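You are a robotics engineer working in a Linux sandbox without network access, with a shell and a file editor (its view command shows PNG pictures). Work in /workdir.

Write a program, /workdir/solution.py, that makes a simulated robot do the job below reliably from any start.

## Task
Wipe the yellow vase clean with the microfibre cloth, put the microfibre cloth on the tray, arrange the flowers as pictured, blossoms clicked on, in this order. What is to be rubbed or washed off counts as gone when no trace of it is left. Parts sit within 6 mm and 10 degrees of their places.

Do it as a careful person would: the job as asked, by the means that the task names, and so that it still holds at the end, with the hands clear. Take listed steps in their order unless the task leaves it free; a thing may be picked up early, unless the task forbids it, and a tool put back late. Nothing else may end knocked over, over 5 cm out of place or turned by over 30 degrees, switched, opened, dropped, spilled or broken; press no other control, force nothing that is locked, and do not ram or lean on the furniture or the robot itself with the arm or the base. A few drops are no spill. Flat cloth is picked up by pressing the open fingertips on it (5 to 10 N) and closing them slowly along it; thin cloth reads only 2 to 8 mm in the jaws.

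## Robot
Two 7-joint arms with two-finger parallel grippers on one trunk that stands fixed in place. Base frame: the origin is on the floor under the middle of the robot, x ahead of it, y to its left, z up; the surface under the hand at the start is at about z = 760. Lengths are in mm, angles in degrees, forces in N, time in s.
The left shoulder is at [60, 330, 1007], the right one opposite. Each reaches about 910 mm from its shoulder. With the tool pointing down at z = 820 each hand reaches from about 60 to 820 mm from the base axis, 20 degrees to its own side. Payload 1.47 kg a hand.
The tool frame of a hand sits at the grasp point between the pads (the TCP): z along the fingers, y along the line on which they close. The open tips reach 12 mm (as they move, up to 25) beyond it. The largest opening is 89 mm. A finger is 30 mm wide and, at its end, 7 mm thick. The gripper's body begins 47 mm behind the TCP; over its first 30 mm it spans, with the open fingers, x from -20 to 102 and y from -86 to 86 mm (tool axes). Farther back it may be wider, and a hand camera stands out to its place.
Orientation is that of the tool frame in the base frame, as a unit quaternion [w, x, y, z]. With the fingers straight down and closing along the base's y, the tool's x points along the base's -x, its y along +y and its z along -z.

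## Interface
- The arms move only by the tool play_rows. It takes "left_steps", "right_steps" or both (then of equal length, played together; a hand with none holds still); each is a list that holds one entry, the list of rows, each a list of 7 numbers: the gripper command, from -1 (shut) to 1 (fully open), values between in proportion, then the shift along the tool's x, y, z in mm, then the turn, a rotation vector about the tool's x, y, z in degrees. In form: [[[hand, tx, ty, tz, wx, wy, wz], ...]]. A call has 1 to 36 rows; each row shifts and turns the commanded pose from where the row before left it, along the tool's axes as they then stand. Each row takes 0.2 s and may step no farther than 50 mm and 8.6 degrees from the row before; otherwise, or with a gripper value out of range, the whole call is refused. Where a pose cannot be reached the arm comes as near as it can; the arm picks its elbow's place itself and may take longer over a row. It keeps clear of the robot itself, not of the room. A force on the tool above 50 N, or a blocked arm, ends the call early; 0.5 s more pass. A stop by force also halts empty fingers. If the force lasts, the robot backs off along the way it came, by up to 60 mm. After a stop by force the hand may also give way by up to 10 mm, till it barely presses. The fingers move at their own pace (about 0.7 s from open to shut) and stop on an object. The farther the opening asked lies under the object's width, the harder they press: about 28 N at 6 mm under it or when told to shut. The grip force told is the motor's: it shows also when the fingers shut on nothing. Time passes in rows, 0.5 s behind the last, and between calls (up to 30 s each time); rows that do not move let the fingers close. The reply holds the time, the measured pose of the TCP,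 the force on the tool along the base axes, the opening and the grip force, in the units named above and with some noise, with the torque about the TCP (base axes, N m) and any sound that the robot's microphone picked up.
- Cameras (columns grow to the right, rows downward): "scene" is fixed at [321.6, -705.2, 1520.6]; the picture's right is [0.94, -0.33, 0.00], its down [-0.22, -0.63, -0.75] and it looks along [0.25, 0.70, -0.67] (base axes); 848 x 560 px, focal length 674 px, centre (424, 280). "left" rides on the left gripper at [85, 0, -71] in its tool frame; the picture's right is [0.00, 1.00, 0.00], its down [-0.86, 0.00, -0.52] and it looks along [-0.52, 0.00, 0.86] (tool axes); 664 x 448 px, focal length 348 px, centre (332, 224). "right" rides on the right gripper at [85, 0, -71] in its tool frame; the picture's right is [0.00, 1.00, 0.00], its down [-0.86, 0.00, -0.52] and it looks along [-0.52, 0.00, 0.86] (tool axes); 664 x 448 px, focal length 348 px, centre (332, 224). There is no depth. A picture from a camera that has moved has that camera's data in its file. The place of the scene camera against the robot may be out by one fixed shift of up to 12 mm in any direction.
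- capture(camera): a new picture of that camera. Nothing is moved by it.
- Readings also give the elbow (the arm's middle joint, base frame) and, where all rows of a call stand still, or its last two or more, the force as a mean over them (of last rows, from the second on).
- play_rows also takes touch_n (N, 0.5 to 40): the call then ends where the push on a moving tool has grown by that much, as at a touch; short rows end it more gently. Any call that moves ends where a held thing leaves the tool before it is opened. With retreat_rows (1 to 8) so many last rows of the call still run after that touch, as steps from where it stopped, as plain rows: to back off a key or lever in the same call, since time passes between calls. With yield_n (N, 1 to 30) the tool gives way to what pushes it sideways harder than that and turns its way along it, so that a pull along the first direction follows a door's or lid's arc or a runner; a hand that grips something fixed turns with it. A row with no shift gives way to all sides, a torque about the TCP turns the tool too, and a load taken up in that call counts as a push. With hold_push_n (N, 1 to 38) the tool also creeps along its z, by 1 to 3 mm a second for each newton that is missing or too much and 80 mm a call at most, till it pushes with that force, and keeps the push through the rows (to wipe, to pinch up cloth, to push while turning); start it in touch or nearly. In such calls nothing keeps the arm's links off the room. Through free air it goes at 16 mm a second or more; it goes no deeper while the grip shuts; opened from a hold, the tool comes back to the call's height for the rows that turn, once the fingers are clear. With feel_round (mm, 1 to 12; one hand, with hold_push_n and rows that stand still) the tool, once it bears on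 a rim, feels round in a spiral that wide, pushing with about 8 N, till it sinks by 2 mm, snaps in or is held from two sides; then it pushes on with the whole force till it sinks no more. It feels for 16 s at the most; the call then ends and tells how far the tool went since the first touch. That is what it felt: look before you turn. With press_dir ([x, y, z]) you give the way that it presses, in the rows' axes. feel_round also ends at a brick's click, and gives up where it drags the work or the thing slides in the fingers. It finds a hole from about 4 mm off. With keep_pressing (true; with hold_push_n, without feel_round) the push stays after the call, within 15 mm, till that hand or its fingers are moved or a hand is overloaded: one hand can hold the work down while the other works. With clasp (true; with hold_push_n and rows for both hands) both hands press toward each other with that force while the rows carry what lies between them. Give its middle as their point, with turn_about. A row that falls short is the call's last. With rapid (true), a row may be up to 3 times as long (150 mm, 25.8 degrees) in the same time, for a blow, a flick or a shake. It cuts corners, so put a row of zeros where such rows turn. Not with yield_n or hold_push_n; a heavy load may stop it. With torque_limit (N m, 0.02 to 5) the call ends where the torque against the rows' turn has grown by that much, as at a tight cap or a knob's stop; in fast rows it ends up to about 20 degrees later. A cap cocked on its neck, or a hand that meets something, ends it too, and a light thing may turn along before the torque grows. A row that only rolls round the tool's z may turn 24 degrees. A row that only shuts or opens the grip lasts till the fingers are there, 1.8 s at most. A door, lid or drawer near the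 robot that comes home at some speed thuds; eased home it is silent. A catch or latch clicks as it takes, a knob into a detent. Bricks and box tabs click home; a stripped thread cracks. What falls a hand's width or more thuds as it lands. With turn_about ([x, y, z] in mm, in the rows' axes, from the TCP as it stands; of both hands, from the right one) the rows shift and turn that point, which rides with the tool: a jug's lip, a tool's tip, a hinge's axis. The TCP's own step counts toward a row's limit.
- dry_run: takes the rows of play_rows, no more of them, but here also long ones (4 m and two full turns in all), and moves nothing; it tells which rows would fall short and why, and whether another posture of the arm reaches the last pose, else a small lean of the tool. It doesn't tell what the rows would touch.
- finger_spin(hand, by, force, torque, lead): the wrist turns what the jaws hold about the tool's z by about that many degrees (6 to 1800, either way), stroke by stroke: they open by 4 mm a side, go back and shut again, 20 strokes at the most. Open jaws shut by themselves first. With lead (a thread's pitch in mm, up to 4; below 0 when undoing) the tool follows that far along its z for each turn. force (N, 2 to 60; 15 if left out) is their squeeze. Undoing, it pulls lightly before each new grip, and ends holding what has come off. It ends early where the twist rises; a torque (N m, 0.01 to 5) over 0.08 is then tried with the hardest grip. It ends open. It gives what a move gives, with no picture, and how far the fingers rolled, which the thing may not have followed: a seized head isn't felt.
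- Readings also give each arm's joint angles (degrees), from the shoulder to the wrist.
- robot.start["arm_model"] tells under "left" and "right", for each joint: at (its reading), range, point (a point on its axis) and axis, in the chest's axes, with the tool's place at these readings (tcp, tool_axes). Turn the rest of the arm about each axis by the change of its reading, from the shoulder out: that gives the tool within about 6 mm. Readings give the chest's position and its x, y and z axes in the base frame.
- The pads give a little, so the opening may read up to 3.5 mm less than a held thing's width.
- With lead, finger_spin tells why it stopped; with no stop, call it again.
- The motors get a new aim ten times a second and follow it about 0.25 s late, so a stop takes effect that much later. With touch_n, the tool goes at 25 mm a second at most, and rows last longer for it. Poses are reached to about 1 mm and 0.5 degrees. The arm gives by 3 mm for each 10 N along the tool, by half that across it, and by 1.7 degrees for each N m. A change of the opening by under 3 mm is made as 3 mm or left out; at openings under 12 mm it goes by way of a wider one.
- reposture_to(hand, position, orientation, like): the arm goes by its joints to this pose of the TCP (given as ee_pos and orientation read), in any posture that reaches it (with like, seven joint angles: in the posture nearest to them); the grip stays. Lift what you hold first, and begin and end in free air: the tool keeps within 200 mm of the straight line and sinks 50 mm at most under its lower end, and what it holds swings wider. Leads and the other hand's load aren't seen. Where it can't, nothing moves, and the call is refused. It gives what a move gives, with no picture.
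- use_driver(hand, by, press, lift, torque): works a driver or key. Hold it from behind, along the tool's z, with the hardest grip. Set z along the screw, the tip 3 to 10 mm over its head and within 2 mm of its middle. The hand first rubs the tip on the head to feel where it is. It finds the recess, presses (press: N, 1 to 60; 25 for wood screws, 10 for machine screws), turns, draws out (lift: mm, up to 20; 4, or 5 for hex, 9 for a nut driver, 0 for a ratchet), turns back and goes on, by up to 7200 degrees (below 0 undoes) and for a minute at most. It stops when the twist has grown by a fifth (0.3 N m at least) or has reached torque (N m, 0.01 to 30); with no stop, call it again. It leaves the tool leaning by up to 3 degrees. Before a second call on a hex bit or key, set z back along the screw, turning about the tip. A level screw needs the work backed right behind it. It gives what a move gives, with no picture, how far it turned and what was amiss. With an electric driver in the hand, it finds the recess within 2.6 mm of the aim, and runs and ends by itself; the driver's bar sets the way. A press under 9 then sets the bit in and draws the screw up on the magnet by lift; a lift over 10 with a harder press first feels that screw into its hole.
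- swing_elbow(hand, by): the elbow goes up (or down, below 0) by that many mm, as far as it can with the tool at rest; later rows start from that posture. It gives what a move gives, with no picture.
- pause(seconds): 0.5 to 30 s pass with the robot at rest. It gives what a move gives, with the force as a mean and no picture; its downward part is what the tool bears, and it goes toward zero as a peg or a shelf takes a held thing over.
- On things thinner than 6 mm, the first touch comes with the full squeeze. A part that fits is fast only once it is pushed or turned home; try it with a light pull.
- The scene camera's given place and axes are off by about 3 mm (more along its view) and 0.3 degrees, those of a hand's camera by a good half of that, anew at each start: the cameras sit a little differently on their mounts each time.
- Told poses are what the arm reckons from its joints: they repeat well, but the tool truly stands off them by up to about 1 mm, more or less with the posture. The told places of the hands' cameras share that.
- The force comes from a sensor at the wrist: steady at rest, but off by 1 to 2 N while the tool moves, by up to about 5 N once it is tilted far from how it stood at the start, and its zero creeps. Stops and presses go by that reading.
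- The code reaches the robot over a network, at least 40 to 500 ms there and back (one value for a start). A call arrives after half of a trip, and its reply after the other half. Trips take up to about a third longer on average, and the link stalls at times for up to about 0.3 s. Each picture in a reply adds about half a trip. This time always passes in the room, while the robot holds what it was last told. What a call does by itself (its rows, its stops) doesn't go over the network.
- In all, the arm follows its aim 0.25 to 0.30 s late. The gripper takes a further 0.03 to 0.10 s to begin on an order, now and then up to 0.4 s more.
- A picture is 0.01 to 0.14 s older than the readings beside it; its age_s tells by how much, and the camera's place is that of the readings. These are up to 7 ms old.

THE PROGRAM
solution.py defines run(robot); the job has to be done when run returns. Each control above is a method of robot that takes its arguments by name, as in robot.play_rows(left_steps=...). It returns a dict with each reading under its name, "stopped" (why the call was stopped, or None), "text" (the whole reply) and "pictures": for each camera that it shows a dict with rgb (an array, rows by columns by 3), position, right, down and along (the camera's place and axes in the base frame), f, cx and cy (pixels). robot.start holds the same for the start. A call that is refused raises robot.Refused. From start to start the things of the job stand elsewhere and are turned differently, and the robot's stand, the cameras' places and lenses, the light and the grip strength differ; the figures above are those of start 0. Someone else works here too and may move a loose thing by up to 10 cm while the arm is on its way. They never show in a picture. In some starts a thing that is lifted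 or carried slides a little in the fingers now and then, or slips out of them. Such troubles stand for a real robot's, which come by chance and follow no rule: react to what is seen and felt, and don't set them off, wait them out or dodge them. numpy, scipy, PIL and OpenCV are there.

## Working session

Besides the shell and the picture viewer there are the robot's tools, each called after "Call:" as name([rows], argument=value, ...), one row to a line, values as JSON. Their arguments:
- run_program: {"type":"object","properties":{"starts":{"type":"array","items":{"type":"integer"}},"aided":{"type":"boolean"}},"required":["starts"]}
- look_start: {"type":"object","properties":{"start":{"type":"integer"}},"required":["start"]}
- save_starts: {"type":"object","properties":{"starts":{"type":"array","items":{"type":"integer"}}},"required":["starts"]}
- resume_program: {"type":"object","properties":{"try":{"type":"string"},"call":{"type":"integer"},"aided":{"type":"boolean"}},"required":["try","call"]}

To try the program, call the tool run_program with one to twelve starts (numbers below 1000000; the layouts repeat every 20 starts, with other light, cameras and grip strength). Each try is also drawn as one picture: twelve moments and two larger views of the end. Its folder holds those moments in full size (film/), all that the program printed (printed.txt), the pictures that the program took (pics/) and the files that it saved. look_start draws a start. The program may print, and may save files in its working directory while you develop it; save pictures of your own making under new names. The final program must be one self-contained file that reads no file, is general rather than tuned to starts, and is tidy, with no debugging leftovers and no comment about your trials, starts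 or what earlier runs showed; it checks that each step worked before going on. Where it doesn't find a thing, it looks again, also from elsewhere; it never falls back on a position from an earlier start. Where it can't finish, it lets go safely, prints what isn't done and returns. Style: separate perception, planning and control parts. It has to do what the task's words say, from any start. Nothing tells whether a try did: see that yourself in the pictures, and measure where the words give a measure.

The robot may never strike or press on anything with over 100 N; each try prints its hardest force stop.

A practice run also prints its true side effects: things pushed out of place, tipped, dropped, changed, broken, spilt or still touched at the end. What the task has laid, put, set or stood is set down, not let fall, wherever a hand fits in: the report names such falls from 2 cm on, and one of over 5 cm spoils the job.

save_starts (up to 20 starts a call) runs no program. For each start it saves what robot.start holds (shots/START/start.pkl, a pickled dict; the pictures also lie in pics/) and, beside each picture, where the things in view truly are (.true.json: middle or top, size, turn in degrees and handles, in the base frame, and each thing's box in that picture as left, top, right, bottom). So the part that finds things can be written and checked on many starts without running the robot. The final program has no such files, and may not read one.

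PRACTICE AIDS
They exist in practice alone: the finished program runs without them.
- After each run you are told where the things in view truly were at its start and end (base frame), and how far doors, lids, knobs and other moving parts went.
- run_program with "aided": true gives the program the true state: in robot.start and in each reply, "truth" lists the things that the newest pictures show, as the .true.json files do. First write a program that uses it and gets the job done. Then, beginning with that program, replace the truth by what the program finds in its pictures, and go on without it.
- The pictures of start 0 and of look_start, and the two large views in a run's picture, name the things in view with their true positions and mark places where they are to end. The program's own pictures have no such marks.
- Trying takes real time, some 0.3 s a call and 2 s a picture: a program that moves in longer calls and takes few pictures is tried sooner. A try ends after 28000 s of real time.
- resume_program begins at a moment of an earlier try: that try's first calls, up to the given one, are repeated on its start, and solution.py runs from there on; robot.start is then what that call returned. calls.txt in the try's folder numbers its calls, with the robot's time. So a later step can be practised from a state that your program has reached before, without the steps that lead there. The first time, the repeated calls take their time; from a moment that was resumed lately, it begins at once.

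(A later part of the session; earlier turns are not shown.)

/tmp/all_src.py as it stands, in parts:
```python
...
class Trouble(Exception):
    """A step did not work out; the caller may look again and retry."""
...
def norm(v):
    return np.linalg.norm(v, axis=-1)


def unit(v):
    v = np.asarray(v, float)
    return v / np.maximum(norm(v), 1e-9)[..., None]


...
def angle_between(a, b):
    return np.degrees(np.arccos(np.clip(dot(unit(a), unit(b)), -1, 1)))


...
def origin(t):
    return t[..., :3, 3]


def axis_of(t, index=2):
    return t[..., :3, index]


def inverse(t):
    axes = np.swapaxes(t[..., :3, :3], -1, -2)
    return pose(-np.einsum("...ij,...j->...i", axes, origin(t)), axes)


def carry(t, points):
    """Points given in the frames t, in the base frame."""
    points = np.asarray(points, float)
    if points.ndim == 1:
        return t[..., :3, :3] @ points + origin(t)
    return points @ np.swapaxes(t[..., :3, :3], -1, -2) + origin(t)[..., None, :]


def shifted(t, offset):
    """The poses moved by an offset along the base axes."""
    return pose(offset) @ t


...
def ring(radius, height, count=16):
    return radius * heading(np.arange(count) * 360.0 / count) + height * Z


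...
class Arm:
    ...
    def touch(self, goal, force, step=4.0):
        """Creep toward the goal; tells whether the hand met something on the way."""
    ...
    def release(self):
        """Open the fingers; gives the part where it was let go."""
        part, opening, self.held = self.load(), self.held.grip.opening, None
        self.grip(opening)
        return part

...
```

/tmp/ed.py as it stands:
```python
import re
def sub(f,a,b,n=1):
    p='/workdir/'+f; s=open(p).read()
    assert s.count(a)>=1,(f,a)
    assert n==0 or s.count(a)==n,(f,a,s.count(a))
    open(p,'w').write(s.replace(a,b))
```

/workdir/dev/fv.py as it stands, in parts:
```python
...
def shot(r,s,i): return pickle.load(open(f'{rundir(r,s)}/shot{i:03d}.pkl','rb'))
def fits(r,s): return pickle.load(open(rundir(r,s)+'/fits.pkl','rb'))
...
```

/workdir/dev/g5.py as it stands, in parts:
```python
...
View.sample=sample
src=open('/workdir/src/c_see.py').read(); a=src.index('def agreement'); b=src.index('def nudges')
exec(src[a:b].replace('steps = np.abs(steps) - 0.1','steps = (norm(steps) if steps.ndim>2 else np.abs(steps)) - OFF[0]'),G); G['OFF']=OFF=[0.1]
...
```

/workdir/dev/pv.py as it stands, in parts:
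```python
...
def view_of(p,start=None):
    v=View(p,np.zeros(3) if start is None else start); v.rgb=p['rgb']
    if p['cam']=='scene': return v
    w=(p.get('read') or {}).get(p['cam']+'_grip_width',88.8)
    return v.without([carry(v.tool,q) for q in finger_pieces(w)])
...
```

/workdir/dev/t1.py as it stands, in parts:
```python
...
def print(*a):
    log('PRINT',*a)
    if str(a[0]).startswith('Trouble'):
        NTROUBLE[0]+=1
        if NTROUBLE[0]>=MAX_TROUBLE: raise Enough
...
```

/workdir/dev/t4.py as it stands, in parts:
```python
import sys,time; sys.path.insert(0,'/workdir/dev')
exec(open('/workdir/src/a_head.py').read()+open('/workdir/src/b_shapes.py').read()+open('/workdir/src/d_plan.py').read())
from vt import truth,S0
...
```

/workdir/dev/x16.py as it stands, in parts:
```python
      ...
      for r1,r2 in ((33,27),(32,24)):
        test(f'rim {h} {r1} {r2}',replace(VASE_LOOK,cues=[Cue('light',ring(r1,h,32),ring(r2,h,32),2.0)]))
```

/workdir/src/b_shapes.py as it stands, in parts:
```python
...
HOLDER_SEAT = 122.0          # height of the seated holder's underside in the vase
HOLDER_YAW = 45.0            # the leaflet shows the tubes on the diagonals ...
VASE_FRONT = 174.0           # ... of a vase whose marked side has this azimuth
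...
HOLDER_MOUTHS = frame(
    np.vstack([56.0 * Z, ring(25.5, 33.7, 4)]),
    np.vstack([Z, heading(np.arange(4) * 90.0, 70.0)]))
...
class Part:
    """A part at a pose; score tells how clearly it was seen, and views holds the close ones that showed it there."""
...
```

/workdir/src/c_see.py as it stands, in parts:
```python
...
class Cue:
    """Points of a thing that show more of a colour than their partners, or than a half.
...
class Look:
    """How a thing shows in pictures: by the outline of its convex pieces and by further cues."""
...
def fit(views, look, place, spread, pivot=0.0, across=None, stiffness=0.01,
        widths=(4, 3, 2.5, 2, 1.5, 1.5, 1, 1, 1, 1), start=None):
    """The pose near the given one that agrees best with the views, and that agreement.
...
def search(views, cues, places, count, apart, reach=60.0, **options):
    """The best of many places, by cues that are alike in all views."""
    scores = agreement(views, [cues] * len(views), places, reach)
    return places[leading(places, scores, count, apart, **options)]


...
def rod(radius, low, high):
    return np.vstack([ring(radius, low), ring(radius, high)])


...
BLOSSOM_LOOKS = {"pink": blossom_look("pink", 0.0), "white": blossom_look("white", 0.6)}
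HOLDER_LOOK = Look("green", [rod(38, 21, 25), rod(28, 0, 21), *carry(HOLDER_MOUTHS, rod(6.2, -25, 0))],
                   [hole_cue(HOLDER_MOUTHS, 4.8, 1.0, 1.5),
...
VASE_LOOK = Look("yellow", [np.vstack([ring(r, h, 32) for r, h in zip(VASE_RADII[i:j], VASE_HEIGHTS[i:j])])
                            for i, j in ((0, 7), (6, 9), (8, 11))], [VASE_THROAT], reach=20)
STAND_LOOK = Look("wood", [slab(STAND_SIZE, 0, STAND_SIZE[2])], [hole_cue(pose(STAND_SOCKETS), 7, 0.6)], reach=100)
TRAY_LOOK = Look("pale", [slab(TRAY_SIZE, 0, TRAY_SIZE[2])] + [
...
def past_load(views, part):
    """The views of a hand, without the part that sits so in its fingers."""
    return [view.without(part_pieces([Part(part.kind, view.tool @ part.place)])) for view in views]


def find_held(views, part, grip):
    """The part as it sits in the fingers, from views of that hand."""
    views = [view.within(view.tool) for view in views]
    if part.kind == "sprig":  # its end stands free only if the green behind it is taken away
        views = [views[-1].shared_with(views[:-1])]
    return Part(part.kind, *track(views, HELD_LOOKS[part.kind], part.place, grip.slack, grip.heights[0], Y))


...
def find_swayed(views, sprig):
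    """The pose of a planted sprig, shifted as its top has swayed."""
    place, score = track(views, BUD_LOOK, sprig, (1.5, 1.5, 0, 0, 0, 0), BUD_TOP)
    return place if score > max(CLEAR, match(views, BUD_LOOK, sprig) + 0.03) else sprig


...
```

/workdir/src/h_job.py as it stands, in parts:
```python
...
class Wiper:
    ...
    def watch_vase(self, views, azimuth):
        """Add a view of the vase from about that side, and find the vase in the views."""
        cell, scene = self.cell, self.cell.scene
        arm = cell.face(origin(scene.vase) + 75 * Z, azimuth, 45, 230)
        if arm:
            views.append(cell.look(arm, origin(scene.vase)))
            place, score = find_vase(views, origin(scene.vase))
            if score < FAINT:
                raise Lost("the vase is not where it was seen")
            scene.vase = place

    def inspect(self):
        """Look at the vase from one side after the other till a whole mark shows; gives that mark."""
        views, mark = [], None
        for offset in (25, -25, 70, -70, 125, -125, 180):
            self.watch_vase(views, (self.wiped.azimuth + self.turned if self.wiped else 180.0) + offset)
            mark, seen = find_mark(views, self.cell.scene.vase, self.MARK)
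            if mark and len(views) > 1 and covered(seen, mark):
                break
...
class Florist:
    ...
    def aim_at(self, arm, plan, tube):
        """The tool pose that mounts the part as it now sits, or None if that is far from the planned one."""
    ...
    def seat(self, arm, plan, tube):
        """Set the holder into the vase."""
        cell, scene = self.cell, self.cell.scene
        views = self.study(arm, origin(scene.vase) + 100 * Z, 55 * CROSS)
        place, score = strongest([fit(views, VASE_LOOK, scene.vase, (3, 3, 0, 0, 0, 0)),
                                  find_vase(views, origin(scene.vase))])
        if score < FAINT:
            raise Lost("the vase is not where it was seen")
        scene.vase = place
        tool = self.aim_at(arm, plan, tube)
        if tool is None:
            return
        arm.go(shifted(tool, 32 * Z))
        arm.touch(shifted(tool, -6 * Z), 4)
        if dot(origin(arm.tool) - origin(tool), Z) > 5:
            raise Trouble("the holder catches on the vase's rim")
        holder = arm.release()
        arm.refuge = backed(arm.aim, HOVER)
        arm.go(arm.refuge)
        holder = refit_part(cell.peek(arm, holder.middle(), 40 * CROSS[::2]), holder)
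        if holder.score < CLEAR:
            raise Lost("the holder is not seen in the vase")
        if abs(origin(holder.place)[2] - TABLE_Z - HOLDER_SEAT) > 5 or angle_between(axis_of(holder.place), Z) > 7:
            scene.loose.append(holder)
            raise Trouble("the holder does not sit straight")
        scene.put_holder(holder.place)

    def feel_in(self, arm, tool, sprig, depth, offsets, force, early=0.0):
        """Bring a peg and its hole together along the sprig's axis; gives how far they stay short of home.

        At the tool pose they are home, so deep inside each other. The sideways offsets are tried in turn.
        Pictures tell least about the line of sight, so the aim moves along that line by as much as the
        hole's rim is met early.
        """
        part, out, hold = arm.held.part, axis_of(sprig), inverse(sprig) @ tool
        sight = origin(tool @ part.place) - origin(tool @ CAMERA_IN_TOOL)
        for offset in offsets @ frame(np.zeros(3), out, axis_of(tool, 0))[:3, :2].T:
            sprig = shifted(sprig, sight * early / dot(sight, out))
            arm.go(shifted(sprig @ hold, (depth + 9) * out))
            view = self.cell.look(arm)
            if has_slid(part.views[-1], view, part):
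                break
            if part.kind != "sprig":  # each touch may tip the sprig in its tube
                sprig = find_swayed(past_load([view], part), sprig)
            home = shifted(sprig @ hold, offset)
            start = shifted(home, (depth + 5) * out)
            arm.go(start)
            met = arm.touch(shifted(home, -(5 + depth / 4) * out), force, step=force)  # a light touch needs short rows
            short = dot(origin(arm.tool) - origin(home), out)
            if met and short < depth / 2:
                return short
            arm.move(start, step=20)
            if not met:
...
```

```bash
cd /workdir; cp -r src src_bak8; python - <<'E'
exec(open('/tmp/ed.py').read())
sub('src/c_see.py','''HOLDER_LOOK = Look("green", [rod(38, 21, 25), rod(28, 0, 21), *carry(HOLDER_MOUTHS, rod(6.2, -25, 0))],''','''PLUG = np.vstack([ring(24.5, 0, 24), ring(27, PLUG_SINKS, 24)])
HOLDER_LOOK = Look("green", [rod(38, 21.5, 24.5), PLUG, *carry(HOLDER_MOUTHS, rod(6.2, -25, 0))],''')
sub('src/b_shapes.py','''HOLDER_YAW = 45.0 ''','''PLUG_SINKS = 21.0            # how far below the vase's rim that is
HOLDER_YAW = 45.0 ''')
E
cat > dev/x19.py <<'E'
from fv import *
import re
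np.set_printoptions(suppress=True,precision=1,linewidth=200)
for lg in sorted(glob.glob('/workdir/runs/02[2-4]_*/log.txt')):
    r,s=re.search(r'runs/(\d+)_start(\d+)',lg).groups(); L=open(lg).read(); F=fits(r,s)
    for i,e,t in re.findall(r'fit(\d+) find_held Pholder.*err \[(.*?)\] tilt (\S+)',L):
        f=F[int(i)]; V=[view_of(shot(r,s,j)) for j,b in f['shots']]
        p=find_held(V,Part('holder',f['before']),BY_TUBE); T=V[-1].tool
        truth=carry(T@f['after'],28*Z)-np.array(e.split(),float)
        print(r,s,'%.2f->%.2f'%(f['score'],p.score),'tilt',t,'-> %.1f'%angle_between(axis_of(T@p.place),Z),'err',e,'->',carry(T@p.place,28*Z)-truth,flush=True)
E
python dev/x19.py
```

```text
022 1001 0.66->0.66 tilt 0/1 -> 0.5 err  2.9 -2.2  0.9 -> [ 3.6 -2.5  1.3]
022 1003 0.62->0.63 tilt 2/1 -> 1.1 err -2.3 -0.6  0.2 -> [-1.7 -1.4  0.6]
022 1004 0.52->0.60 tilt 1/3 -> 0.3 err -0.9 -0.2  0.7 -> [0.1 0.6 0.4]
022 1006 0.64->0.65 tilt 1/1 -> 0.9 err  1.  -0.4 -0.1 -> [1.8 0.7 0.5]
022 1007 0.59->0.59 tilt 2/0 -> 2.2 err -1.2 -0.1  0.9 -> [-1.7 -1.   1. ]
022 1009 0.61->0.63 tilt 4/1 -> 2.0 err -2.2 -2.9 -2.  -> [-1.5 -3.7 -2.7]
022 1011 0.61->0.62 tilt 1/1 -> 0.3 err  0.5 -1.   0.5 -> [ 1.6 -0.5  0.4]
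022 1014 0.56->0.57 tilt 2/1 -> 2.7 err  1.8 -0.8  3.6 -> [ 1.9 -2.   4. ]
023 1000 0.64->0.65 tilt 0/1 -> 0.5 err -0.1  1.6  1.4 -> [-0.1  1.8  1.7]
023 1002 0.60->0.61 tilt 2/1 -> 2.3 err -1.3  0.  -0.7 -> [-0.9 -0.2 -0.3]
023 1010 0.59->0.60 tilt 2/1 -> 2.7 err 0.3 0.8 1.1 -> [0.5 0.8 1.5]
023 1013 0.63->0.64 tilt 3/1 -> 2.6 err  1.1 -0.6 -0.7 -> [ 1.  -0.4 -0.7]
023 1015 0.54->0.61 tilt 2/1 -> 1.8 err  2.5 -1.3  1.9 -> [ 2.2 -1.2  2.5]
023 1017 0.63->0.64 tilt 0/0 -> 0.6 err  1.7 -1.1 -1.  -> [ 1.6 -0.9 -0.6]
023 1019 0.60->0.60 tilt 2/1 -> 2.8 err -2.7  0.5 -0.6 -> [-2.5  0.4 -0.4]
023 1023 0.62->0.63 tilt 0/2 -> 0.6 err  1.6  1.7 -0.4 -> [ 1.6  2.  -0. ]
023 1027 0.57->0.58 tilt 1/1 -> 1.1 err -1.5  0.  -0.6 -> [-1.3 -0.  -0.1]
023 1029 0.61->0.62 tilt 2/1 -> 2.0 err -1.6 -1.6 -2.  -> [-1.3 -1.7 -1.8]
024 110 0.60->0.61 tilt 2/1 -> 2.0 err  3.1 -0.3  5.1 -> [ 3.2 -0.3  5.2]
024 110 0.63->0.64 tilt 2/1 -> 1.9 err  2.8 -0.5  5.  -> [ 3.  -0.5  5.4]
024 110 0.65->0.65 tilt 2/1 -> 1.5 err  2.8 -0.7  4.8 -> [ 3.  -0.7  5. ]
024 110 0.66->0.66 tilt 1/1 -> 1.0 err  2.4 -0.5  4.3 -> [ 2.6 -0.5  4.6]
024 112 0.60->0.61 tilt 0/1 -> 0.6 err -1.   1.7  0.7 -> [-0.7  1.7  1.1]
024 113 0.62->0.63 tilt 1/1 -> 1.3 err -1.   1.6  0.8 -> [-0.9  1.7  1. ]
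024 505 0.58->0.59 tilt 2/1 -> 2.3 err  1.7 -0.1  1.5 -> [ 2.  -0.1  1.8]
024 505 0.59->0.59 tilt 1/0 -> 1.1 err 1.6 0.  0.7 -> [1.8 0.  0.9]
024 515 0.55->0.61 tilt 8/1 -> 2.2 err  1.  -0.1  0.2 -> [ 2.6 -0.1 -0.6]
024 515 0.54->0.55 tilt 3/13 -> 9.0 err 0.9 1.2 0.7 -> [2.9 0.9 0.7]
024 515 0.49->0.51 tilt 3/14 -> 9.4 err -0.3 -0.5  0.3 -> [ 2.2 -0.3  0.2]
024 515 0.44->0.45 tilt 2/13 -> 8.4 err -0.5 -0.2  0.7 -> [ 1.5 -0.3 -0.1]
024 515 0.48->0.51 tilt 13/12 -> 12.5 err 4.8 1.1 0.9 -> [3.7 1.  0.3]
024 515 0.51->0.54 tilt 1/1 -> 0.7 err  4.5  0.8 -0.5 -> [ 4.4  0.8 -0.5]
024 517 0.64->0.65 tilt 1/1 -> 1.0 err -0.2 -0.7 -0.  -> [-0.2 -0.6  0.3]
```

```bash
cd /workdir; cat > dev/x20.py <<'E'
from x16 import *
def test(name,look,spread=(3,3,0,0,0,0),**k):
    A=[];b=[]
    for d in D:
        p,s=fit(d['V'],look,d['before'],spread,**k) if look else (d['before'],0)
        a=unit(-axis_of(d['V'][-1].tool,0)*(1,1,0)); e=origin(p)-d['truth']
        A+=[[1,0,a[0],-a[1]],[0,1,a[1],a[0]]]; b+=[e[0],e[1]]
    A=np.array(A);b=np.array(b); x=np.linalg.lstsq(A,b,rcond=None)[0]; r=(b-A[:,:2]@x[:2]).reshape(-1,2)
    print(name,'const',x[:2],'cam',x[2:],'resid std %.1f'%(b-A@x).std(),'err rms %.1f max %.1f'%(np.sqrt((r**2).sum(1).mean()),norm(r).max()),flush=True)
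test('prior',None); test('now',VASE_LOOK); test('stiff',VASE_LOOK,stiffness=0.06)
for h in (138,141,144):
    for r1,r2 in ((33,27),(34,29)):
        test(f'rim {h} {r1} {r2}',replace(VASE_LOOK,cues=[Cue('light',ring(r1,h,32),ring(r2,h,32),2.0)]))
for R in (33,34,35):
  for H in (141,144):
    test(f'R {R} {H}',replace(VASE_LOOK,pieces=VASE_LOOK.pieces[:2]+[np.vstack([ring(31,120,32),ring(31.5,130,32),ring(R,H,32)])]))
E
cd dev; python x20.py
```

```text
prior const [-1.4  0.1] cam [-1.4  0.3] resid std 2.0 err rms 3.2 max 6.1
now const [-0.4 -0.3] cam [-3.9  0.7] resid std 1.6 err rms 4.6 max 7.7
stiff const [-0.8  0.1] cam [-2.4  0.6] resid std 1.5 err rms 3.3 max 5.7
rim 138 33 27 const [-1.3 -2.1] cam [-2.6  0.9] resid std 1.5 err rms 3.5 max 6.0
rim 138 34 29 const [-0.9 -2.3] cam [-0.7  0.6] resid std 1.6 err rms 2.4 max 4.8
rim 141 33 27 const [-0.9 -1.9] cam [-2.5  0.6] resid std 1.6 err rms 3.4 max 6.7
rim 141 34 29 const [-0.5 -2. ] cam [-1.   0.2] resid std 1.5 err rms 2.4 max 4.9
rim 144 33 27 const [-0.9 -1.7] cam [-2.6  0.5] resid std 1.6 err rms 3.5 max 7.4
rim 144 34 29 const [-0.3 -1.7] cam [-1.6  0. ] resid std 1.7 err rms 2.9 max 7.5
R 33 141 const [-0.3  0.6] cam [-3.3  0.6] resid std 1.9 err rms 4.3 max 7.6
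R 33 144 const [-0.5  0.2] cam [-3.6  0.3] resid std 1.8 err rms 4.4 max 8.1
R 34 141 const [-0.2  0.1] cam [-3.5  0.2] resid std 1.7 err rms 4.3 max 7.3
R 34 144 const [-0.2  0.1] cam [-3.5  0.2] resid std 1.7 err rms 4.3 max 7.4
R 35 141 const [-0.2 -0.1] cam [-3.7  0.1] resid std 1.7 err rms 4.5 max 7.2
R 35 144 const [-0.4 -0.2] cam [-3.9  0.5] resid std 1.6 err rms 4.5 max 7.9
```

```bash
cd /workdir; python - <<'E'
exec(open('/tmp/ed.py').read())
sub('src/c_see.py','''STAND_LOOK = Look("wood"''','''MOUTH_LOOK = replace(VASE_LOOK, cues=[Cue("light", ring(34, 141, 32), ring(29, 141, 32), 2.0)])  # from close above
STAND_LOOK = Look("wood"''')
sub('src/h_job.py','''        scene.vase = place
        tool = self.aim_at(arm, plan, tube)
        if tool is None:
            return
        arm.go(shifted(tool, 32 * Z))
        arm.touch(shifted(tool, -6 * Z), 4)
        if dot(origin(arm.tool) - origin(tool), Z) > 5:
            raise Trouble("the holder catches on the vase's rim")
        holder = arm.release()''','''        scene.vase = fit(views, MOUTH_LOOK, place, (3, 3, 0, 0, 0, 0))[0]
        tool = self.aim_at(arm, plan, tube)
        if tool is None:
            return
        self.feel_in(arm, tool, tool @ arm.held.part.place, PLUG_SINKS, 4 * PROBES[1:], 4.0)
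        holder = arm.release()''')
sub('src/h_job.py','''HOLDER_SEAT) > 5 or''','''HOLDER_SEAT) > 9 or''')
sub('src/h_job.py','''    def feel_in(self, arm, tool, sprig, depth, offsets, force, early=0.0):
        """Bring a peg and its hole together along the sprig's axis; gives how far they stay short of home.
''','''    def feel_in(self, arm, tool, seat, depth, offsets, force, early=0.0):
        """Bring a peg and its hole together along the seat's axis; gives how far they stay short of home.
''')
sub('src/h_job.py','''axis_of(sprig), inverse(sprig) @ tool''','''axis_of(seat), inverse(seat) @ tool''')
sub('src/h_job.py','''            sprig = shifted(sprig, sight * early / dot(sight, out))
            arm.go(shifted(sprig @ hold, (depth + 9) * out))''','''            seat = shifted(seat, sight * early / dot(sight, out))
            arm.go(shifted(seat @ hold, (depth + 9) * out))''')
sub('src/h_job.py','''            if part.kind != "sprig":  # each touch may tip the sprig in its tube
                sprig = find_swayed(past_load([view], part), sprig)
            home = shifted(sprig @ hold, offset)''','''            if part.kind in BLOSSOM_LOOKS:  # its seat is a sprig, which each touch may tip in its tube
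                seat = find_swayed(past_load([view], part), seat)
            home = shifted(seat @ hold, offset)''')
E
cat > dev/x21.py <<'E'
from x16 import *
R=[]
for d in D:
    p=fit(d['V'],VASE_LOOK,d['before'],(3,3,0,0,0,0))[0]; q=fit(d['V'],MOUTH_LOOK,p,(3,3,0,0,0,0))[0]; R.append(origin(q)-d['truth'])
R=np.array(R); print(R.mean(0),R.std(0),norm(R).max())
E
cd dev; python x21.py; cd ..; cat src/e_scene.py
```

```text
[ 0.5 -1.9  0. ] [1.6 1.8 0. ] 6.433359847656883
# =============================================================================
# Planning: the scene
# =============================================================================
def box(place, centre, half):
    return place @ pose(centre), np.array(half, float)


def ground_obstacles(ground):
    """The stand, the tray with the bottle, the unseen corner behind it, the leaflet and the cabinet at the left."""
    rods = [(carry(ground.stand, top * (1, 1, 0)), carry(ground.stand, top - drop * Z), radius)
            for tops, drop, radius in ((STAND_SOCKETS, 7, 11.0), (STAND_PEGS, 2, 4.0)) for top in tops]
    foot = origin(ground.bottle)
    rods += [(foot + 30 * Z, foot + 120 * Z, BOTTLE_RADIUS + 4),
             (foot + 160 * Z, foot + (BOTTLE_HEIGHT - 40) * Z, 55.0)]
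    length, width, _ = TRAY_SIZE / 2
    slope = LEAFLET_FACE[2] - LEAFLET_FACE[1]
    face = ground.leaflet @ frame(LEAFLET_FACE.mean(0), slope, X)
    boxes = [box(ground.stand, (0, 0, 0), STAND_SIZE * (0.5, 0.5, 1) + (2, 2, 0)),
             box(ground.tray, (0, 0, 0), (length, width, TRAY_SIZE[2])),
             box(ground.tray, (2 - length, 0, 0), (5, width + 2, TRAY_RIM)),
             box(ground.tray, (0, width - 2, 0), (length, 5, TRAY_RIM)),
             box(ground.tray, (length + 200, 0, 0), (205, 700, 450)),
             box(ground.tray, (length, width + 210, 0), (length - 20, 200, 450)),
             box(face, (5, 0, 0), (12, LEAFLET_FACE[1, 1] + 6, norm(slope) / 2 + 4)),
             box(ground.leaflet, (68, 0, 0), (32, LEAFLET_FACE[1, 1] + 6, LEAFLET_FACE[2, 2] + 4)),
             box(ground.table, (560, TABLE_WIDTH + 400, 0), (400, 400, 1500))]
    return Obstacles(rods, boxes)


def vase_obstacles(vase):
    foot = origin(vase)
    rim = foot + ring(31, VASE_HEIGHTS[-1] - 6, 8)
    return Obstacles([(foot + 40 * Z, foot + 52 * Z, 53.0), (foot + 60 * Z, foot + 105 * Z, 38.0)]
                     + [(a, b, 7.0) for a, b in zip(rim, np.roll(rim, 1, 0))])


def part_obstacles(parts, shrink=0.0):
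    return Obstacles([(a, b, radius - shrink) for part in parts for a, b, radius in part.rods()], floor=0.0)


# Till the table is seen, the arms keep high over it and away from its left end.
UNSEEN_TABLE = Obstacles(boxes=[box(pose(), (700, 0, TABLE_Z), (480, 900, 270)),
                                box(pose(), (730, 1000, TABLE_Z), (400, 400, 1500))])


@dataclass
class Scene:
    """Where things are, as far as is known."""
    ground: Ground
    vase: np.ndarray
    cloth: np.ndarray = None
    loose: list = field(default_factory=list)
    holder: np.ndarray = None                     # its pose, once it sits in the vase
    sprigs: dict = field(default_factory=dict)    # tube -> pose in the holder's frame, turned as its blossom is
    blossoms: set = field(default_factory=set)    # the tubes whose sprigs bear one
    misses: list = field(default_factory=list)    # tool poses of grasps that failed

    def put_holder(self, place):
        """Note that the holder sits in the vase at that place."""
        self.holder = frame(origin(place), Z, axis_of(place, 0))
        self.vase = pose(origin(place) * (1, 1, 0) + TABLE_Z * Z)

    def sprig(self, tube):
        return Part("sprig", self.holder @ self.sprigs[tube])

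    def blossom(self, tube):
        return Part(blossom_colour(tube), self.sprig(tube).place @ pose(BUD_TOP * Z))

    def flowers(self):
        return [self.sprig(tube) for tube in self.sprigs] + [self.blossom(tube) for tube in self.blossoms]

    def mounted(self):
        return [] if self.holder is None else [Part("holder", self.holder), *self.flowers()]

    def steps_left(self):
        """Kinds and tubes of the parts still to be mounted, in the leaflet's order; the far left first."""
        tubes = list(range(len(HOLDER_MOUTHS)))
        if self.holder is not None:
            tubes[1:] = sorted(tubes[1:], key=lambda tube: -axis_of(self.holder @ HOLDER_MOUTHS[tube]) @ (1, 2, 0))
        return ([("holder", None)] * (self.holder is None)
                + [("sprig", tube) for tube in tubes if tube not in self.sprigs]
                + [(blossom_colour(tube), tube) for tube in tubes if tube not in self.blossoms])

    def seats(self, kind, tube):
        """The poses in which a part is mounted, one for each way that it may be turned."""
        if kind == "holder":
            return pose(origin(self.vase) + HOLDER_SEAT * Z) @ turn(Z, HOLDER_YAW + np.arange(4) * 90.0)
        rolls = turn(Z, np.arange(0, 360, 15))
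        if kind == "sprig":
            return self.holder @ HOLDER_MOUTHS[tube] @ pose(-SPRIG_SINKS * Z) @ rolls
        return self.sprig(tube).place @ pose(BUD_TOP * Z) @ rolls

    def fixed(self):
        """All obstacles but the loose parts and the cloth."""
        return ground_obstacles(self.ground) + vase_obstacles(self.vase) + part_obstacles(self.mounted())

    def soft(self):
        """The loose parts and the cloth as obstacles."""
        half = (CLOTH_RADIUS, CLOTH_RADIUS, CLOTH_HEIGHT)
        cloth = [] if self.cloth is None else [box(pose(), self.cloth, half)]
        return part_obstacles(self.loose) + Obstacles(boxes=cloth, floor=0.0)

    def obstacles(self):
        return self.fixed() + self.soft()

    def spots_for(self, kind, step, around=None, radius=150.0):
        """Points on the surfaces where a loose part of that kind may be."""
        if kind == "sprig":  # its leaves may stand out over an edge or a socket
            return self.ground.open_spots(step, around, radius, -25.0)
        points = self.ground.open_spots(step, around, radius, 8.0)
        return points[self.fixed().distance(points + 14 * Z) > 1]

    def covers(self, kind):
        """Convex pieces over what might be mistaken for a loose part of that kind."""
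        pieces = [carry(self.ground.leaflet, LEAFLET_FACE), *part_pieces(self.mounted())]
        pieces += [carry(self.vase, piece) for piece in VASE_LOOK.pieces]
        if self.cloth is not None and kind not in BLOSSOM_LOOKS:
            pieces.append(self.cloth + np.vstack([ring(1.8 * CLOTH_RADIUS, 10), ring(1.3 * CLOTH_RADIUS, CLOTH_HEIGHT)]))
        return pieces


def blossom_colour(tube):
    return "pink" if tube else "white"


# =============================================================================
# Planning: grasps
# =============================================================================
@dataclass(frozen=True)
class Grip:
    """A way to hold a thing."""
    name: str
    use: str         # what the hand can do with the thing then: "mount", "pass", "rest" or only "shove" it
    opening: float   # with which the fingers come and go
    widths: tuple    # between which the shut fingers read if they hold it
    heights: tuple   # of the gripped spot on the thing's axis, the best first
    depths: tuple    # of the fingertips beyond that spot, the best first
    slack: tuple     # how far it may sit off in the fingers: across, between them, along its axis, and turns
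    cost: float = 0.0

    def reach(self):
        return finger_reach(np.mean(self.widths))

    def holds(self, azimuths, leans):
        """Tool poses that come down on the thing's axis, leaning with the camera on the lower side."""
        tools = pose(self.heights[0] * Z) @ turn(Z, azimuths) @ turn(Y, leans) @ turn(X, 180)
        return backed(tools, self.reach() - self.depths[0] + np.abs(leans) / 12 * (self.name == "bud"))


BY_TUBE = Grip("tube", "mount", 36, (9, 17), (50,), (9,), (2.5, 1.5, 1.5, 1, 4, 5))
BY_PETALS = Grip("petals", "mount", 50, (22, 39), (PETAL_HEIGHT,), (11,), (2.5, 1.5, 1.0, 3, 5, 8))
BY_BUD = Grip("bud", "mount", 30, (7.5, 14), (107,), (5,), (1.8, 1, 1.2, 1.2, 5, 0))
BY_STEM = Grip("stem", "pass", 22, (2, 8), (26, 18, 33, 10), (8, 6, 4.5, 3, 1.5), (2.5, 1.5, 3, 1.5, 6, 0), 1.5)
BY_LEAVES = Grip("leaves", "pass", 52, (3, 42), (70,), (12, 9, 6), (4, 4, 4, 10, 10, 0), 3.5)
BY_HEAD = Grip("head", "rest", 20, (4, 14), (114, 118), (8, 6, 4), (3, 2, 3, 3, 10, 0), 6.0)
BY_SIDES = Grip("sides", "rest", 50, (20, 39), (22, 16), (11, 8), (3, 3, 3, 8, 8, 10), 4.0)
BY_FOOT = Grip("foot", "rest", 30, (8, 16), (-4,), (9,), (3, 2, 3, 4, 8, 10), 7.0)
BY_FOLD = Grip("fold", "rest", 60, (2.5, 35), (), (), ())
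BY_TIPS = Grip("tips", "shove", 0, (), (), (), ())
BLOSSOM_GRIPS = (BY_PETALS, BY_SIDES, replace(BY_SIDES, opening=43, cost=5.5), BY_FOOT)
# The grips for each kind of part: first the one from its top, then ever less handy ones from any side.
GRIPS = {"holder": (BY_TUBE,), "pink": BLOSSOM_GRIPS, "white": BLOSSOM_GRIPS,
         "sprig": (BY_BUD, BY_STEM, replace(BY_STEM, opening=14, cost=2.5), BY_LEAVES, BY_HEAD)}
LEAN_COSTS = {"tube": {-20: 0.6, -10: 0.2, 0: 0.0, 10: 0.15, 20: 0.5},
              "petals": {0: 0.1, 10: 0.0, 20: 0.2, 30: 0.7, 40: 1.5},
              "bud": {0: 0.0, 10: 0.3, 20: 0.9},
              "foot": {120: 0.3, 130: 0.0, 140: 0.6, 215: 1.0}}
HOVER = 60.0        # the hand waits so far behind a grasp
RISES = {"holder": 70.0, "sprig": 75.0, "pink": 32.0, "white": 32.0}  # a held part waits so far over its seat
SHOVE = 40.0        # a part is pushed so far at a time
DETOUR_COST = 4.5   # of setting a part down and taking it anew
PARKS = {"left": (170, 580, 1150), "right": (170, -580, 1150)}


@dataclass
class Held:
    """A thing in a hand, with its pose in the tool frame, and how often it has missed its seat."""
    part: Part
    grip: Grip
    misses: int = 0

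    def hand(self):
        return np.vstack([hand_balls(np.mean(self.grip.widths)), self.part.balls()])

    def leaving(self):
        """Balls that fill the hand as it lets go and draws back."""
        hand = hand_balls(self.grip.opening)
        return np.vstack([hand, *(hand[2 * FINGER_BALLS:] - (0, 0, back, 0) for back in (HOVER / 2, HOVER))])

    def hand_up(self):
        """The turn about the part's axis that brings the hand to the part's x side."""
        return turn(Z, -azimuth_of((0.3, 0, -1) @ self.part.place[:3, :3]))


@dataclass
class Plan:
    """A tool pose, the joint angles from which the hand comes to it, and what that costs."""
    side: str
    tool: np.ndarray
    joints: np.ndarray
    cost: float
    grip: Grip = None
    part: Part = None
    way: np.ndarray = None  # along which the part is to be shoved


def fingers_gap(obstacles, hand, tools):
    fingers = hand[:2 * FINGER_BALLS]
    return obstacles.clearance(carry(tools, fingers[:, :3]), fingers[:, 3])


def cheapest(plans):
    return min((plan for plan in plans if plan), key=lambda plan: plan.cost, default=None)


def axial_grasps(part, grip):
    """Tool poses that take the part from one of its ends, with their leans and costs."""
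    azimuths, leans = grid(np.arange(45, 360, 90) if grip is BY_TUBE else np.arange(0, 360, 18),
                           list(LEAN_COSTS[grip.name]))
    costs = np.array([LEAN_COSTS[grip.name][lean] for lean in leans])
    if grip is BY_PETALS:  # three petals on the pads hold better than two
        costs += 0.8 * (azimuths % 36 == 0)
    return part.place @ grip.holds(azimuths, leans), leans, costs


def side_grasps(part, grip, risk):
    """Tool poses that take the part from above as it lies, the best for each direction, and their costs with risk."""
    axis, sprig = axis_of(part.place), part.kind == "sprig"
    azimuths, leans, spins = grid(np.arange(0, 360, 30), np.arange(0, 76, 15) if sprig else (0, 20, 40, 60),
                                  np.arange(0, 360, 180 if sprig else 30))
    fingers = -heading(azimuths, 90 - leans)
    ways = frame(np.zeros(3), fingers, axis if sprig else heading(azimuth_of(axis))) @ turn(Z, spins)
    costs = leans / 90 + (np.abs(fingers @ axis) / 2 if sprig else 0.5 * np.sin(np.radians(spins)) ** 2)
    kept = ((leans > 0) | (azimuths == 0)) & ((np.abs(fingers @ axis) < 0.52) | (not sprig))
    shifts = [(0, 0)] + [(7, 0), (-7, 0), (0, 2), (0, -2)] * (not sprig)
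    spot, depth, shift = np.array(grid(*(range(len(v)) for v in (grip.heights, grip.depths, shifts))), int)
    offsets = np.column_stack([np.array(shifts)[shift], np.array(grip.depths)[depth] - grip.reach()])
    tools = pose(carry(part.place, along(*grip.heights))[spot]) @ ways[kept, None] @ pose(offsets)
    extra = risk(tools) + 0.06 * spot ** 2 + 0.08 * depth ** 2 + 0.4 * (shift > 0)
    if not sprig:  # a blossom can only be stood up if no part of the hand is then under its foot
        hand = hand_balls(grip.opening)
        extra += 3 * ((carry(inverse(part.place) @ tools, hand[:, :3])[..., 2] - hand[:, 3]).min(-1) < 2.5)
    best = (np.arange(len(tools)), extra.argmin(1))
    return tools[best], costs[kept] + extra[best]


def parked(kinematics, side):
    """Joint angles at which the arm is out of the way."""
    return kinematics.solve(frame(PARKS[side], -Z, np.subtract(PARKS[side], kinematics.points[0]))[None])[0][0]


def opposite(side):
    return SIDES[1 - SIDES.index(side)]


class Planner:
    """Chooses hands, grasps and postures in the scene; joints holds each arm's present angles."""

    def __init__(self, scene, kinematics, joints):
        self.scene, self.kinematics, self.joints = scene, kinematics, joints
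        self.parks = {side: arm.obstacles(parked(arm, side), hand_balls(FULL_OPENING), 15)
                      for side, arm in kinematics.items()}

    def rate(self, side, hand, obstacles, stages, least_gap, costs):
        """Joint angles at the first stage and full costs of the candidates that pass through the stages."""
        joints, full = np.zeros((len(costs), 7)), np.full(len(costs), np.inf)
        worth = np.flatnonzero(np.isfinite(costs))
        reach = Reach(self.kinematics[side], hand, obstacles)
        joints[worth], strain = reach.rate([stage[worth] for stage in stages], least_gap)
        worth, strain = worth[np.isfinite(strain)], strain[np.isfinite(strain)]
        if len(worth):
            room = replace(reach, obstacles=obstacles + self.parks[opposite(side)]).gap(joints[worth])
            full[worth] = (costs[worth] + strain + norm(joints[worth] - self.joints[side]) / 400
                           + np.where(room < least_gap, np.inf, np.clip(1 - room / 20, 0, 1) ** 2))
        return joints, full

    def choose(self, side, hand, obstacles, stages, least_gap, costs):
        """The plan for the cheapest candidate's last stage, or None."""
        joints, costs = self.rate(side, hand, obstacles, stages, least_gap, costs)
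        if not np.isfinite(costs).any():
            return None
        best = costs.argmin()
        return Plan(side, stages[-1][best], joints[best], costs[best])

    @staticmethod
    def tightness(hand, obstacles, tools, wanted=10.0):
        """A cost for coming near the rods among the obstacles."""
        gaps = Obstacles(obstacles.rods, floor=0.0).clearance(carry(tools, hand[:, :3]), hand[:, 3])
        return 1.5 * np.clip(1 - gaps / wanted, 0, None) ** 2

    def put(self, side, held, tube):
        """How the hand mounts what it holds."""
< truncated lines 294-361 >
...BY_BUD else DETOUR_COST)
            plan = self.choose(side, hand, obstacles, stages, 1.2, costs + extra)
            yield plan and replace(plan, grip=grip, part=part)

    def _shoves(self, part, tube):
        scene, hand, balls = self.scene, hand_balls(0), part.balls()
        others = [other for other in scene.loose if other is not part]
        obstacles, thickest = scene.fixed() + part_obstacles(others), balls[balls[:, 3] > 5]
        spot = thickest[thickest[:, 3] > thickest[0, 3] - 1, :3].mean(0) * (1, 1, 0)
        azimuths, leans, spins, heights = grid(np.arange(0, 360, 30), (0, 25, 45, 65), (0, 90, 180, 270), (5, 10, 15))
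        for way in SHOVE * heading(np.arange(0, 360, 30)):
            path = balls[:, :3] + np.multiply.outer((0.1, 0.4, 0.7, 1), way)[:, None] + 3 * Z
            if obstacles.clearance(path, balls[:, 3]).min() < -2 or scene.ground.inside(path).min() < 60:
                continue
            behind = (dot(spot - thickest[:, :3], unit(way)) + thickest[:, 3]).max()
            tips = spot - (behind + 12) * unit(way) + np.outer(scene.ground.height(spot) + heights, Z)
            tools = backed(frame(tips, -heading(azimuths, 90 - leans), way) @ turn(Z, spins), finger_reach(0))
            free = np.min([fingers_gap(part_obstacles([part]), hand, backed(tools, back)) for back in (0, 20)], 0) > 1
            costs = np.where(free, leans / 60 + heights / 15 + np.abs(axis_of(tools, 0) @ unit(way)), np.inf)
            costs += sum(2 * (norm(origin(tools) - origin(miss)) < 12) for miss in scene.misses)
            stages = [backed(tools, HOVER), tools, shifted(tools, way), backed(shifted(tools, way), HOVER), tools]
            plan = cheapest(self.choose(side, hand, obstacles, stages, 1.5, costs) for side in SIDES)
            if plan:
                moved = Part(part.kind, shifted(part.place, way))
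                after = Planner(replace(scene, loose=[*others, moved]), self.kinematics, self.joints).pick([moved], tube)
                cost = after.cost if after else 20 - min(norm((spot + way - origin(scene.vase))[:2]), 150) / 15
                yield replace(plan, cost=plan.cost + cost, grip=BY_TIPS, part=part, way=way)

    def rest(self, side, held):
        """Where to set down what the hand holds, so that either hand can take it from there."""
        obstacles, ground, kind = self.scene.obstacles(), self.scene.ground, held.part.kind
        points = ground.open_spots(40, None, 0.0, 65.0)
        points = points[(points[:, 2] == TABLE_Z) & (ground.height(points, 40) == TABLE_Z)]
        room = Obstacles(obstacles.rods, obstacles.boxes, 0.0).distance(points + 15 * Z)
        costs = np.clip(1 - room / 75, 0, None) * 4 + np.where(room < 28, np.inf, 0)
        for kinematics in self.kinematics.values():
            tools = frame(points + 40 * Z, -Z, points - kinematics.points[0])
            joints, reached = kinematics.solve(tools)
            costs += np.where(reached, kinematics.strain(joints), 3)
        best = np.argsort(costs)[:16]
        ways, extra = self._rests(held, points[best])
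        places = turned(points[best], ways)
        tools, balls = places @ inverse(held.part.place), Part(kind, pose()).balls()
        centres = carry(places, balls[:, :3])
        room = np.minimum(Obstacles(obstacles.rods, obstacles.boxes, 0.0).clearance(centres, balls[:, 3]),
                          ground.inside(centres).min(1) - 35)
        hand = hand_balls(held.grip.opening)
        lifts = np.clip(1.5 - Obstacles().clearance(carry(tools, hand[:, :3]), hand[:, 3]), 0, 12)  # off the table
        tools = shifted(tools, np.outer(lifts, Z))
        costs = (costs[best, None] + extra).ravel() + np.where(room < 8, np.inf, lifts / 2)
        return self.choose(side, hand, obstacles, [shifted(tools, HOVER * Z), backed(tools, 40), tools], 1.0, costs)

    def _rests(self, held, points):
        """The ways in which the held part can be set on the table, and what each of them costs at the points."""
        if held.part.kind == "sprig":
            azimuths, elevations = grid(np.arange(0, 360, 30), (10, 22, 36))
            ways = frame(3 * Z - 55 * heading(azimuths), heading(azimuths, elevations), Z)
            return ways @ held.hand_up(), elevations / 12
        upright = turn(Z, np.arange(0, 360, 20))
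        if held.grip.use == "mount":
            return upright, np.zeros(len(upright))
        # A blossom that cannot be stood up is laid so that a hand can come at it from the side of its petals.
        azimuths, elevations, rolls = grid(np.arange(0, 360, 30), (LYING, 5, -10), np.arange(-40, 41, 20))
        tools = shifted(turned(points, tipped(azimuths)) @ BY_SIDES.holds(180, LYING - 70), 8 * Z)
        onward = np.min([self.rate(side, hand_balls(BY_SIDES.opening), self.scene.obstacles(),
                                   [backed(tools, HOVER), tools], 1.0, np.zeros(len(tools)))[1] for side in SIDES], 0)
        costs = 4 + np.abs(rolls) / 40 + (LYING - elevations) / 20 + np.minimum(onward, 5).reshape(len(points), -1)
        lying = pose(3 * Z) @ tipped(azimuths, elevations) @ turn(Z, rolls) @ held.hand_up()
        return np.vstack([upright, lying]), np.pad(costs, ((0, 0), (len(upright), 0)))

    def show(self, side, held, tube):
        """How the hand shows the sprig to the other one, which is to take its bud and plant it; or None."""
        other, obstacles = opposite(side), self.scene.obstacles()
        lean_costs = self.lean_costs(other, "sprig", tube)
        if np.isinf(min(lean_costs.values())):
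            return None
        toward = np.sign(self.kinematics[other].points[0, 1])
        x, y, z, azimuths, elevations = grid(np.arange(280, 600, 70), np.arange(-280, 281, 80), (860, 930, 1010),
                                             toward * np.array([60, 90, 120]), (30, 55))
        places = (frame(np.stack([x, y, z], 1), heading(azimuths, elevations), Z)
                  @ held.hand_up() @ pose(-PART_MIDDLES["sprig"] * Z))
        over_table = self.scene.ground.inside(carry(places, along(0, SPRIG_LENGTH))).min(1) > 60
        tools = places @ inverse(held.part.place)
        joints, costs = self.rate(side, held.hand(), obstacles, [tools, backed(tools, HOVER)], 25,
                                  np.where(over_table, (z - 860) / 200, np.inf))
        found = []
        for i in np.argsort(costs)[:min(40, np.isfinite(costs).sum())]:
            taking = self.take(other, places[i], self.kinematics[side].obstacles(joints[i], held.leaving()), lean_costs)
            if taking:
                found.append(Plan(side, tools[i], joints[i], costs[i] + taking.cost))
            if len(found) == 8:
                break
        return cheapest(found)

    def take(self, side, sprig, giver, lean_costs):
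        """How the hand takes the bud of a sprig that is shown to it, beside the giver's arm."""
        azimuths, leans = grid(np.arange(0, 360, 30), list(lean_costs))
        hand, tools, obstacles = hand_balls(BY_BUD.opening), sprig @ BY_BUD.holds(azimuths, leans), self.scene.obstacles()
        stages = [backed(tools, HOVER), backed(tools, 30), tools]
        room = Reach(self.kinematics[side], hand, obstacles).hand_gap(stages[0])
        costs = (np.array([lean_costs[lean] + LEAN_COSTS["bud"][lean] for lean in leans])
                 + np.clip(3 - room / 15, 0, 3) + self.tightness(hand, obstacles, tools, 50))
        return self.choose(side, hand, obstacles + giver, stages, 12, costs)

    def nudge(self, side, tube):
        """How the shut fingertips press on a mounted blossom."""
        top, hand = self.scene.blossom(tube).place @ pose(PETAL_TOP * Z), hand_balls(0)
        tools = backed(top @ turn(Z, np.arange(0, 360, 15)) @ turn(X, 180), finger_reach(0))
        return self.choose(side, hand, self.scene.obstacles(), [backed(tools, 40), backed(tools, 6)], 2.0,
                           np.zeros(len(tools)))

    def view(self, side, hand, target, azimuth, elevation, distance):
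        """How the hand's camera gets to see the target from about that direction and distance."""
        turns, tilts, steps, rolls = grid((0, -15, 15, -35, 35), (0, 15), (0, 60), np.arange(0, 360, 30))
        out = heading(azimuth + turns, np.minimum(elevation + tilts, 90))
        cameras = frame(target + (distance + steps)[:, None] * out, -out, heading(azimuth + 90)) @ turn(Z, rolls)
        tools = cameras @ inverse(CAMERA_IN_TOOL)
        costs = (np.abs(turns) + tilts) / 30 + steps / 100 + angle_between(axis_of(tools), -Z) / 60
        return self.choose(side, hand, self.scene.obstacles(), [tools], 25, costs)

    def flank(self, side, hand, sprig, elevations, others, tried):
        """How the hand's camera gets to see the top of a sprig past the fingers, and not from a pose that was tried."""
        around = np.arange(0, 360, 30)
        azimuths, elevations, distances, rolls = grid(around, elevations, (185, 235), around)
        target, out = carry(sprig, BUD_TOP * Z), heading(azimuths, elevations) @ sprig[:3, :3].T
        tools = frame(target + distances[:, None] * out, -out) @ turn(Z, rolls) @ turn(X, -10) @ inverse(CAMERA_IN_TOOL)
        obstacles = self.scene.obstacles() + others
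        before = obstacles.distance(target + np.multiply.outer(np.arange(35, 180, 12), out)).min(0)
        greens, depths = self.scene.soft() + part_obstacles(self.scene.mounted()), np.arange(35, 700, 14)
        behind = (greens.distance(target - np.multiply.outer(depths, out)) / (15 + depths[:, None] / 5)).min(0)
        costs = (4 * np.clip(1 - before / 20, 0, 2) + 1.5 * np.clip(1 - behind, 0, 2) + elevations / 60
                 + distances / 150 + angle_between(axis_of(tools), -Z) / 90)
        for tool in tried:
            costs += 10 * (angle_between(out, carry(tool, origin(CAMERA_IN_TOOL)) - target) < 35)
        return self.choose(side, hand, obstacles, [tools], 30, costs)

    def cloth(self, side, points):
        """How to pinch the cloth at, or lay it on, the first of the points that is in reach."""
        azimuths, leans, order = grid(np.arange(0, 360, 15), (0, -8, 8, -16, 16), range(len(points)))
        tips = points[order.astype(int)] + 14 * Z
        tools = backed(pose(tips) @ turn(Z, azimuths) @ turn(Y, leans) @ turn(X, 180), finger_reach(BY_FOLD.opening))
        hand, obstacles = hand_balls(BY_FOLD.opening), self.scene.fixed() + part_obstacles(self.scene.loose)
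        costs = np.abs(leans) / 10 + order / 2 + self.tightness(hand, obstacles, tools, 35)
        return self.choose(side, hand, obstacles, [shifted(tools, height * Z) for height in (130, 60, 0)], 4, costs)

    def rim(self, side, turning=0.0, others=Obstacles()):
        """How the hand takes the vase by its rim, to hold it or to turn it by so much."""
        azimuths, leans = grid(np.arange(0, 360, 15), (0, -12, 12, -24, 24))
        top, hand = pose(origin(self.scene.vase) + (VASE_HEIGHTS[-1] - 1) * Z), hand_balls(FULL_OPENING)
        tools = [top @ turn(Z, azimuths + swing) @ turn(Y, leans) @ turn(X, 180)
                 for swing in np.linspace(0, turning, int(abs(turning) / 20) + 2)]
        obstacles = ground_obstacles(self.scene.ground) + part_obstacles(self.scene.loose) + others
        costs = np.abs(leans) / 20 + 2 * self.tightness(hand, others, tools[0], 50)
        return self.choose(side, hand, obstacles, [backed(tools[0], HOVER), *tools, *tools[-2::-1]], 15, costs)

    def wipe(self, mark):
        """The plan for the hand that holds the vase, that for the one that wipes, and its strokes."""
        foot, found, hand = origin(self.scene.vase), [], hand_balls(12)
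        clear = ground_obstacles(self.scene.ground) + part_obstacles(self.scene.loose)
        for side in SIDES:
            if not self.cloth(side, self.scene.cloth[None]):
                continue
            toward = np.sign(self.kinematics[side].points[0, 1])
            facings, tilts, ways = grid([mark.azimuth, *toward * np.arange(60, 151, 10)], (26, 38), (1, -1))
            wipe = Wipe(foot, mark, facings, tilts, ways)
            stages = [wipe.ready(), *(wipe.tool(turn, height, 15) for turn, height in wipe.corners())]
            pad = carry(wipe.tool(0, mark.height, 20), finger_reach(12) * Z) * (1, 1, 0) + (TABLE_Z + 30) * Z
            costs = (np.abs(wrap(facings - 100 * toward)) / 50 + (facings != mark.azimuth) + (tilts - 26) / 30
                     + np.clip(1 - part_obstacles(self.scene.loose).distance(pad) / 70, 0, 1)
                     + self.tightness(hand, clear, stages[1], 25))
            joints, costs = self.rate(side, hand, clear, stages, 5, costs)
            for i in np.argsort(costs)[:min(6, np.isfinite(costs).sum())]:
                postures = self.kinematics[side].follow(np.tile(joints[i], (3, 1)), np.array(stages)[(0, 4, 5), i], 10)
                hold = self.rim(opposite(side), 0.0, self.kinematics[side].obstacles(postures[0], hand))
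                if hold:
                    found.append((costs[i] + hold.cost / 2, hold, Plan(side, stages[0][i], joints[i], costs[i]),
                                  Wipe(foot, mark, facings[i], tilts[i], ways[i])))
        if not found:
            raise Trouble("the mark cannot be reached")
        return min(found, key=lambda entry: entry[0])[1:]


@dataclass
class Wipe:
    """Tool poses for wiping a mark on a vase that is turned so that the mark faces a given way."""
    foot: np.ndarray
    mark: Mark
    facing: float
    tilt: float  # of the fingers below the level
    way: float   # 1 or -1: the side on which the camera rides

    def tool(self, turn, height, offset):
        """The pose with the fingertips so far off the wall, at a height and so far round from the mark."""
        around, fingers = self.facing + turn, -heading(self.facing + 0.7 * turn, self.tilt)
        tips = self.foot + height * Z + vase_radius(height) * heading(around) + offset * heading(around, 15)
        return backed(frame(tips, fingers, np.cross(Z, fingers) * np.expand_dims(self.way, -1)), finger_reach(12))

    def ready(self):
        return shifted(self.tool(0, self.mark.height, 80), 30 * Z)

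    def corners(self):
        low, high = self.heights()[[0, -1]]
        return [(-self.sweep(), low), (0, low), (self.sweep(), low), (self.sweep(), high), (-self.sweep(), high)]

    def sweep(self):
        return np.clip(self.mark.sweep, 12, 24)

    def heights(self):
        rise = max(self.mark.rise + 3, 18)
        return np.linspace(max(self.mark.height - rise, 45), min(self.mark.height + rise, 104), 4)

    def strokes(self, shares, offset):
        """Up and down strokes at these shares of the mark's half width."""
        heights = [*self.heights(), *self.heights()[-2::-1]]
        return [self.tool(share * self.sweep(), height, offset) for share in shares for height in heights]


def lift_of(part):
    """The way along which a part comes free: a standing sprig is drawn out along its stem."""
    return HOVER * (axis_of(part.place) if part.is_standing_sprig() else Z)
```

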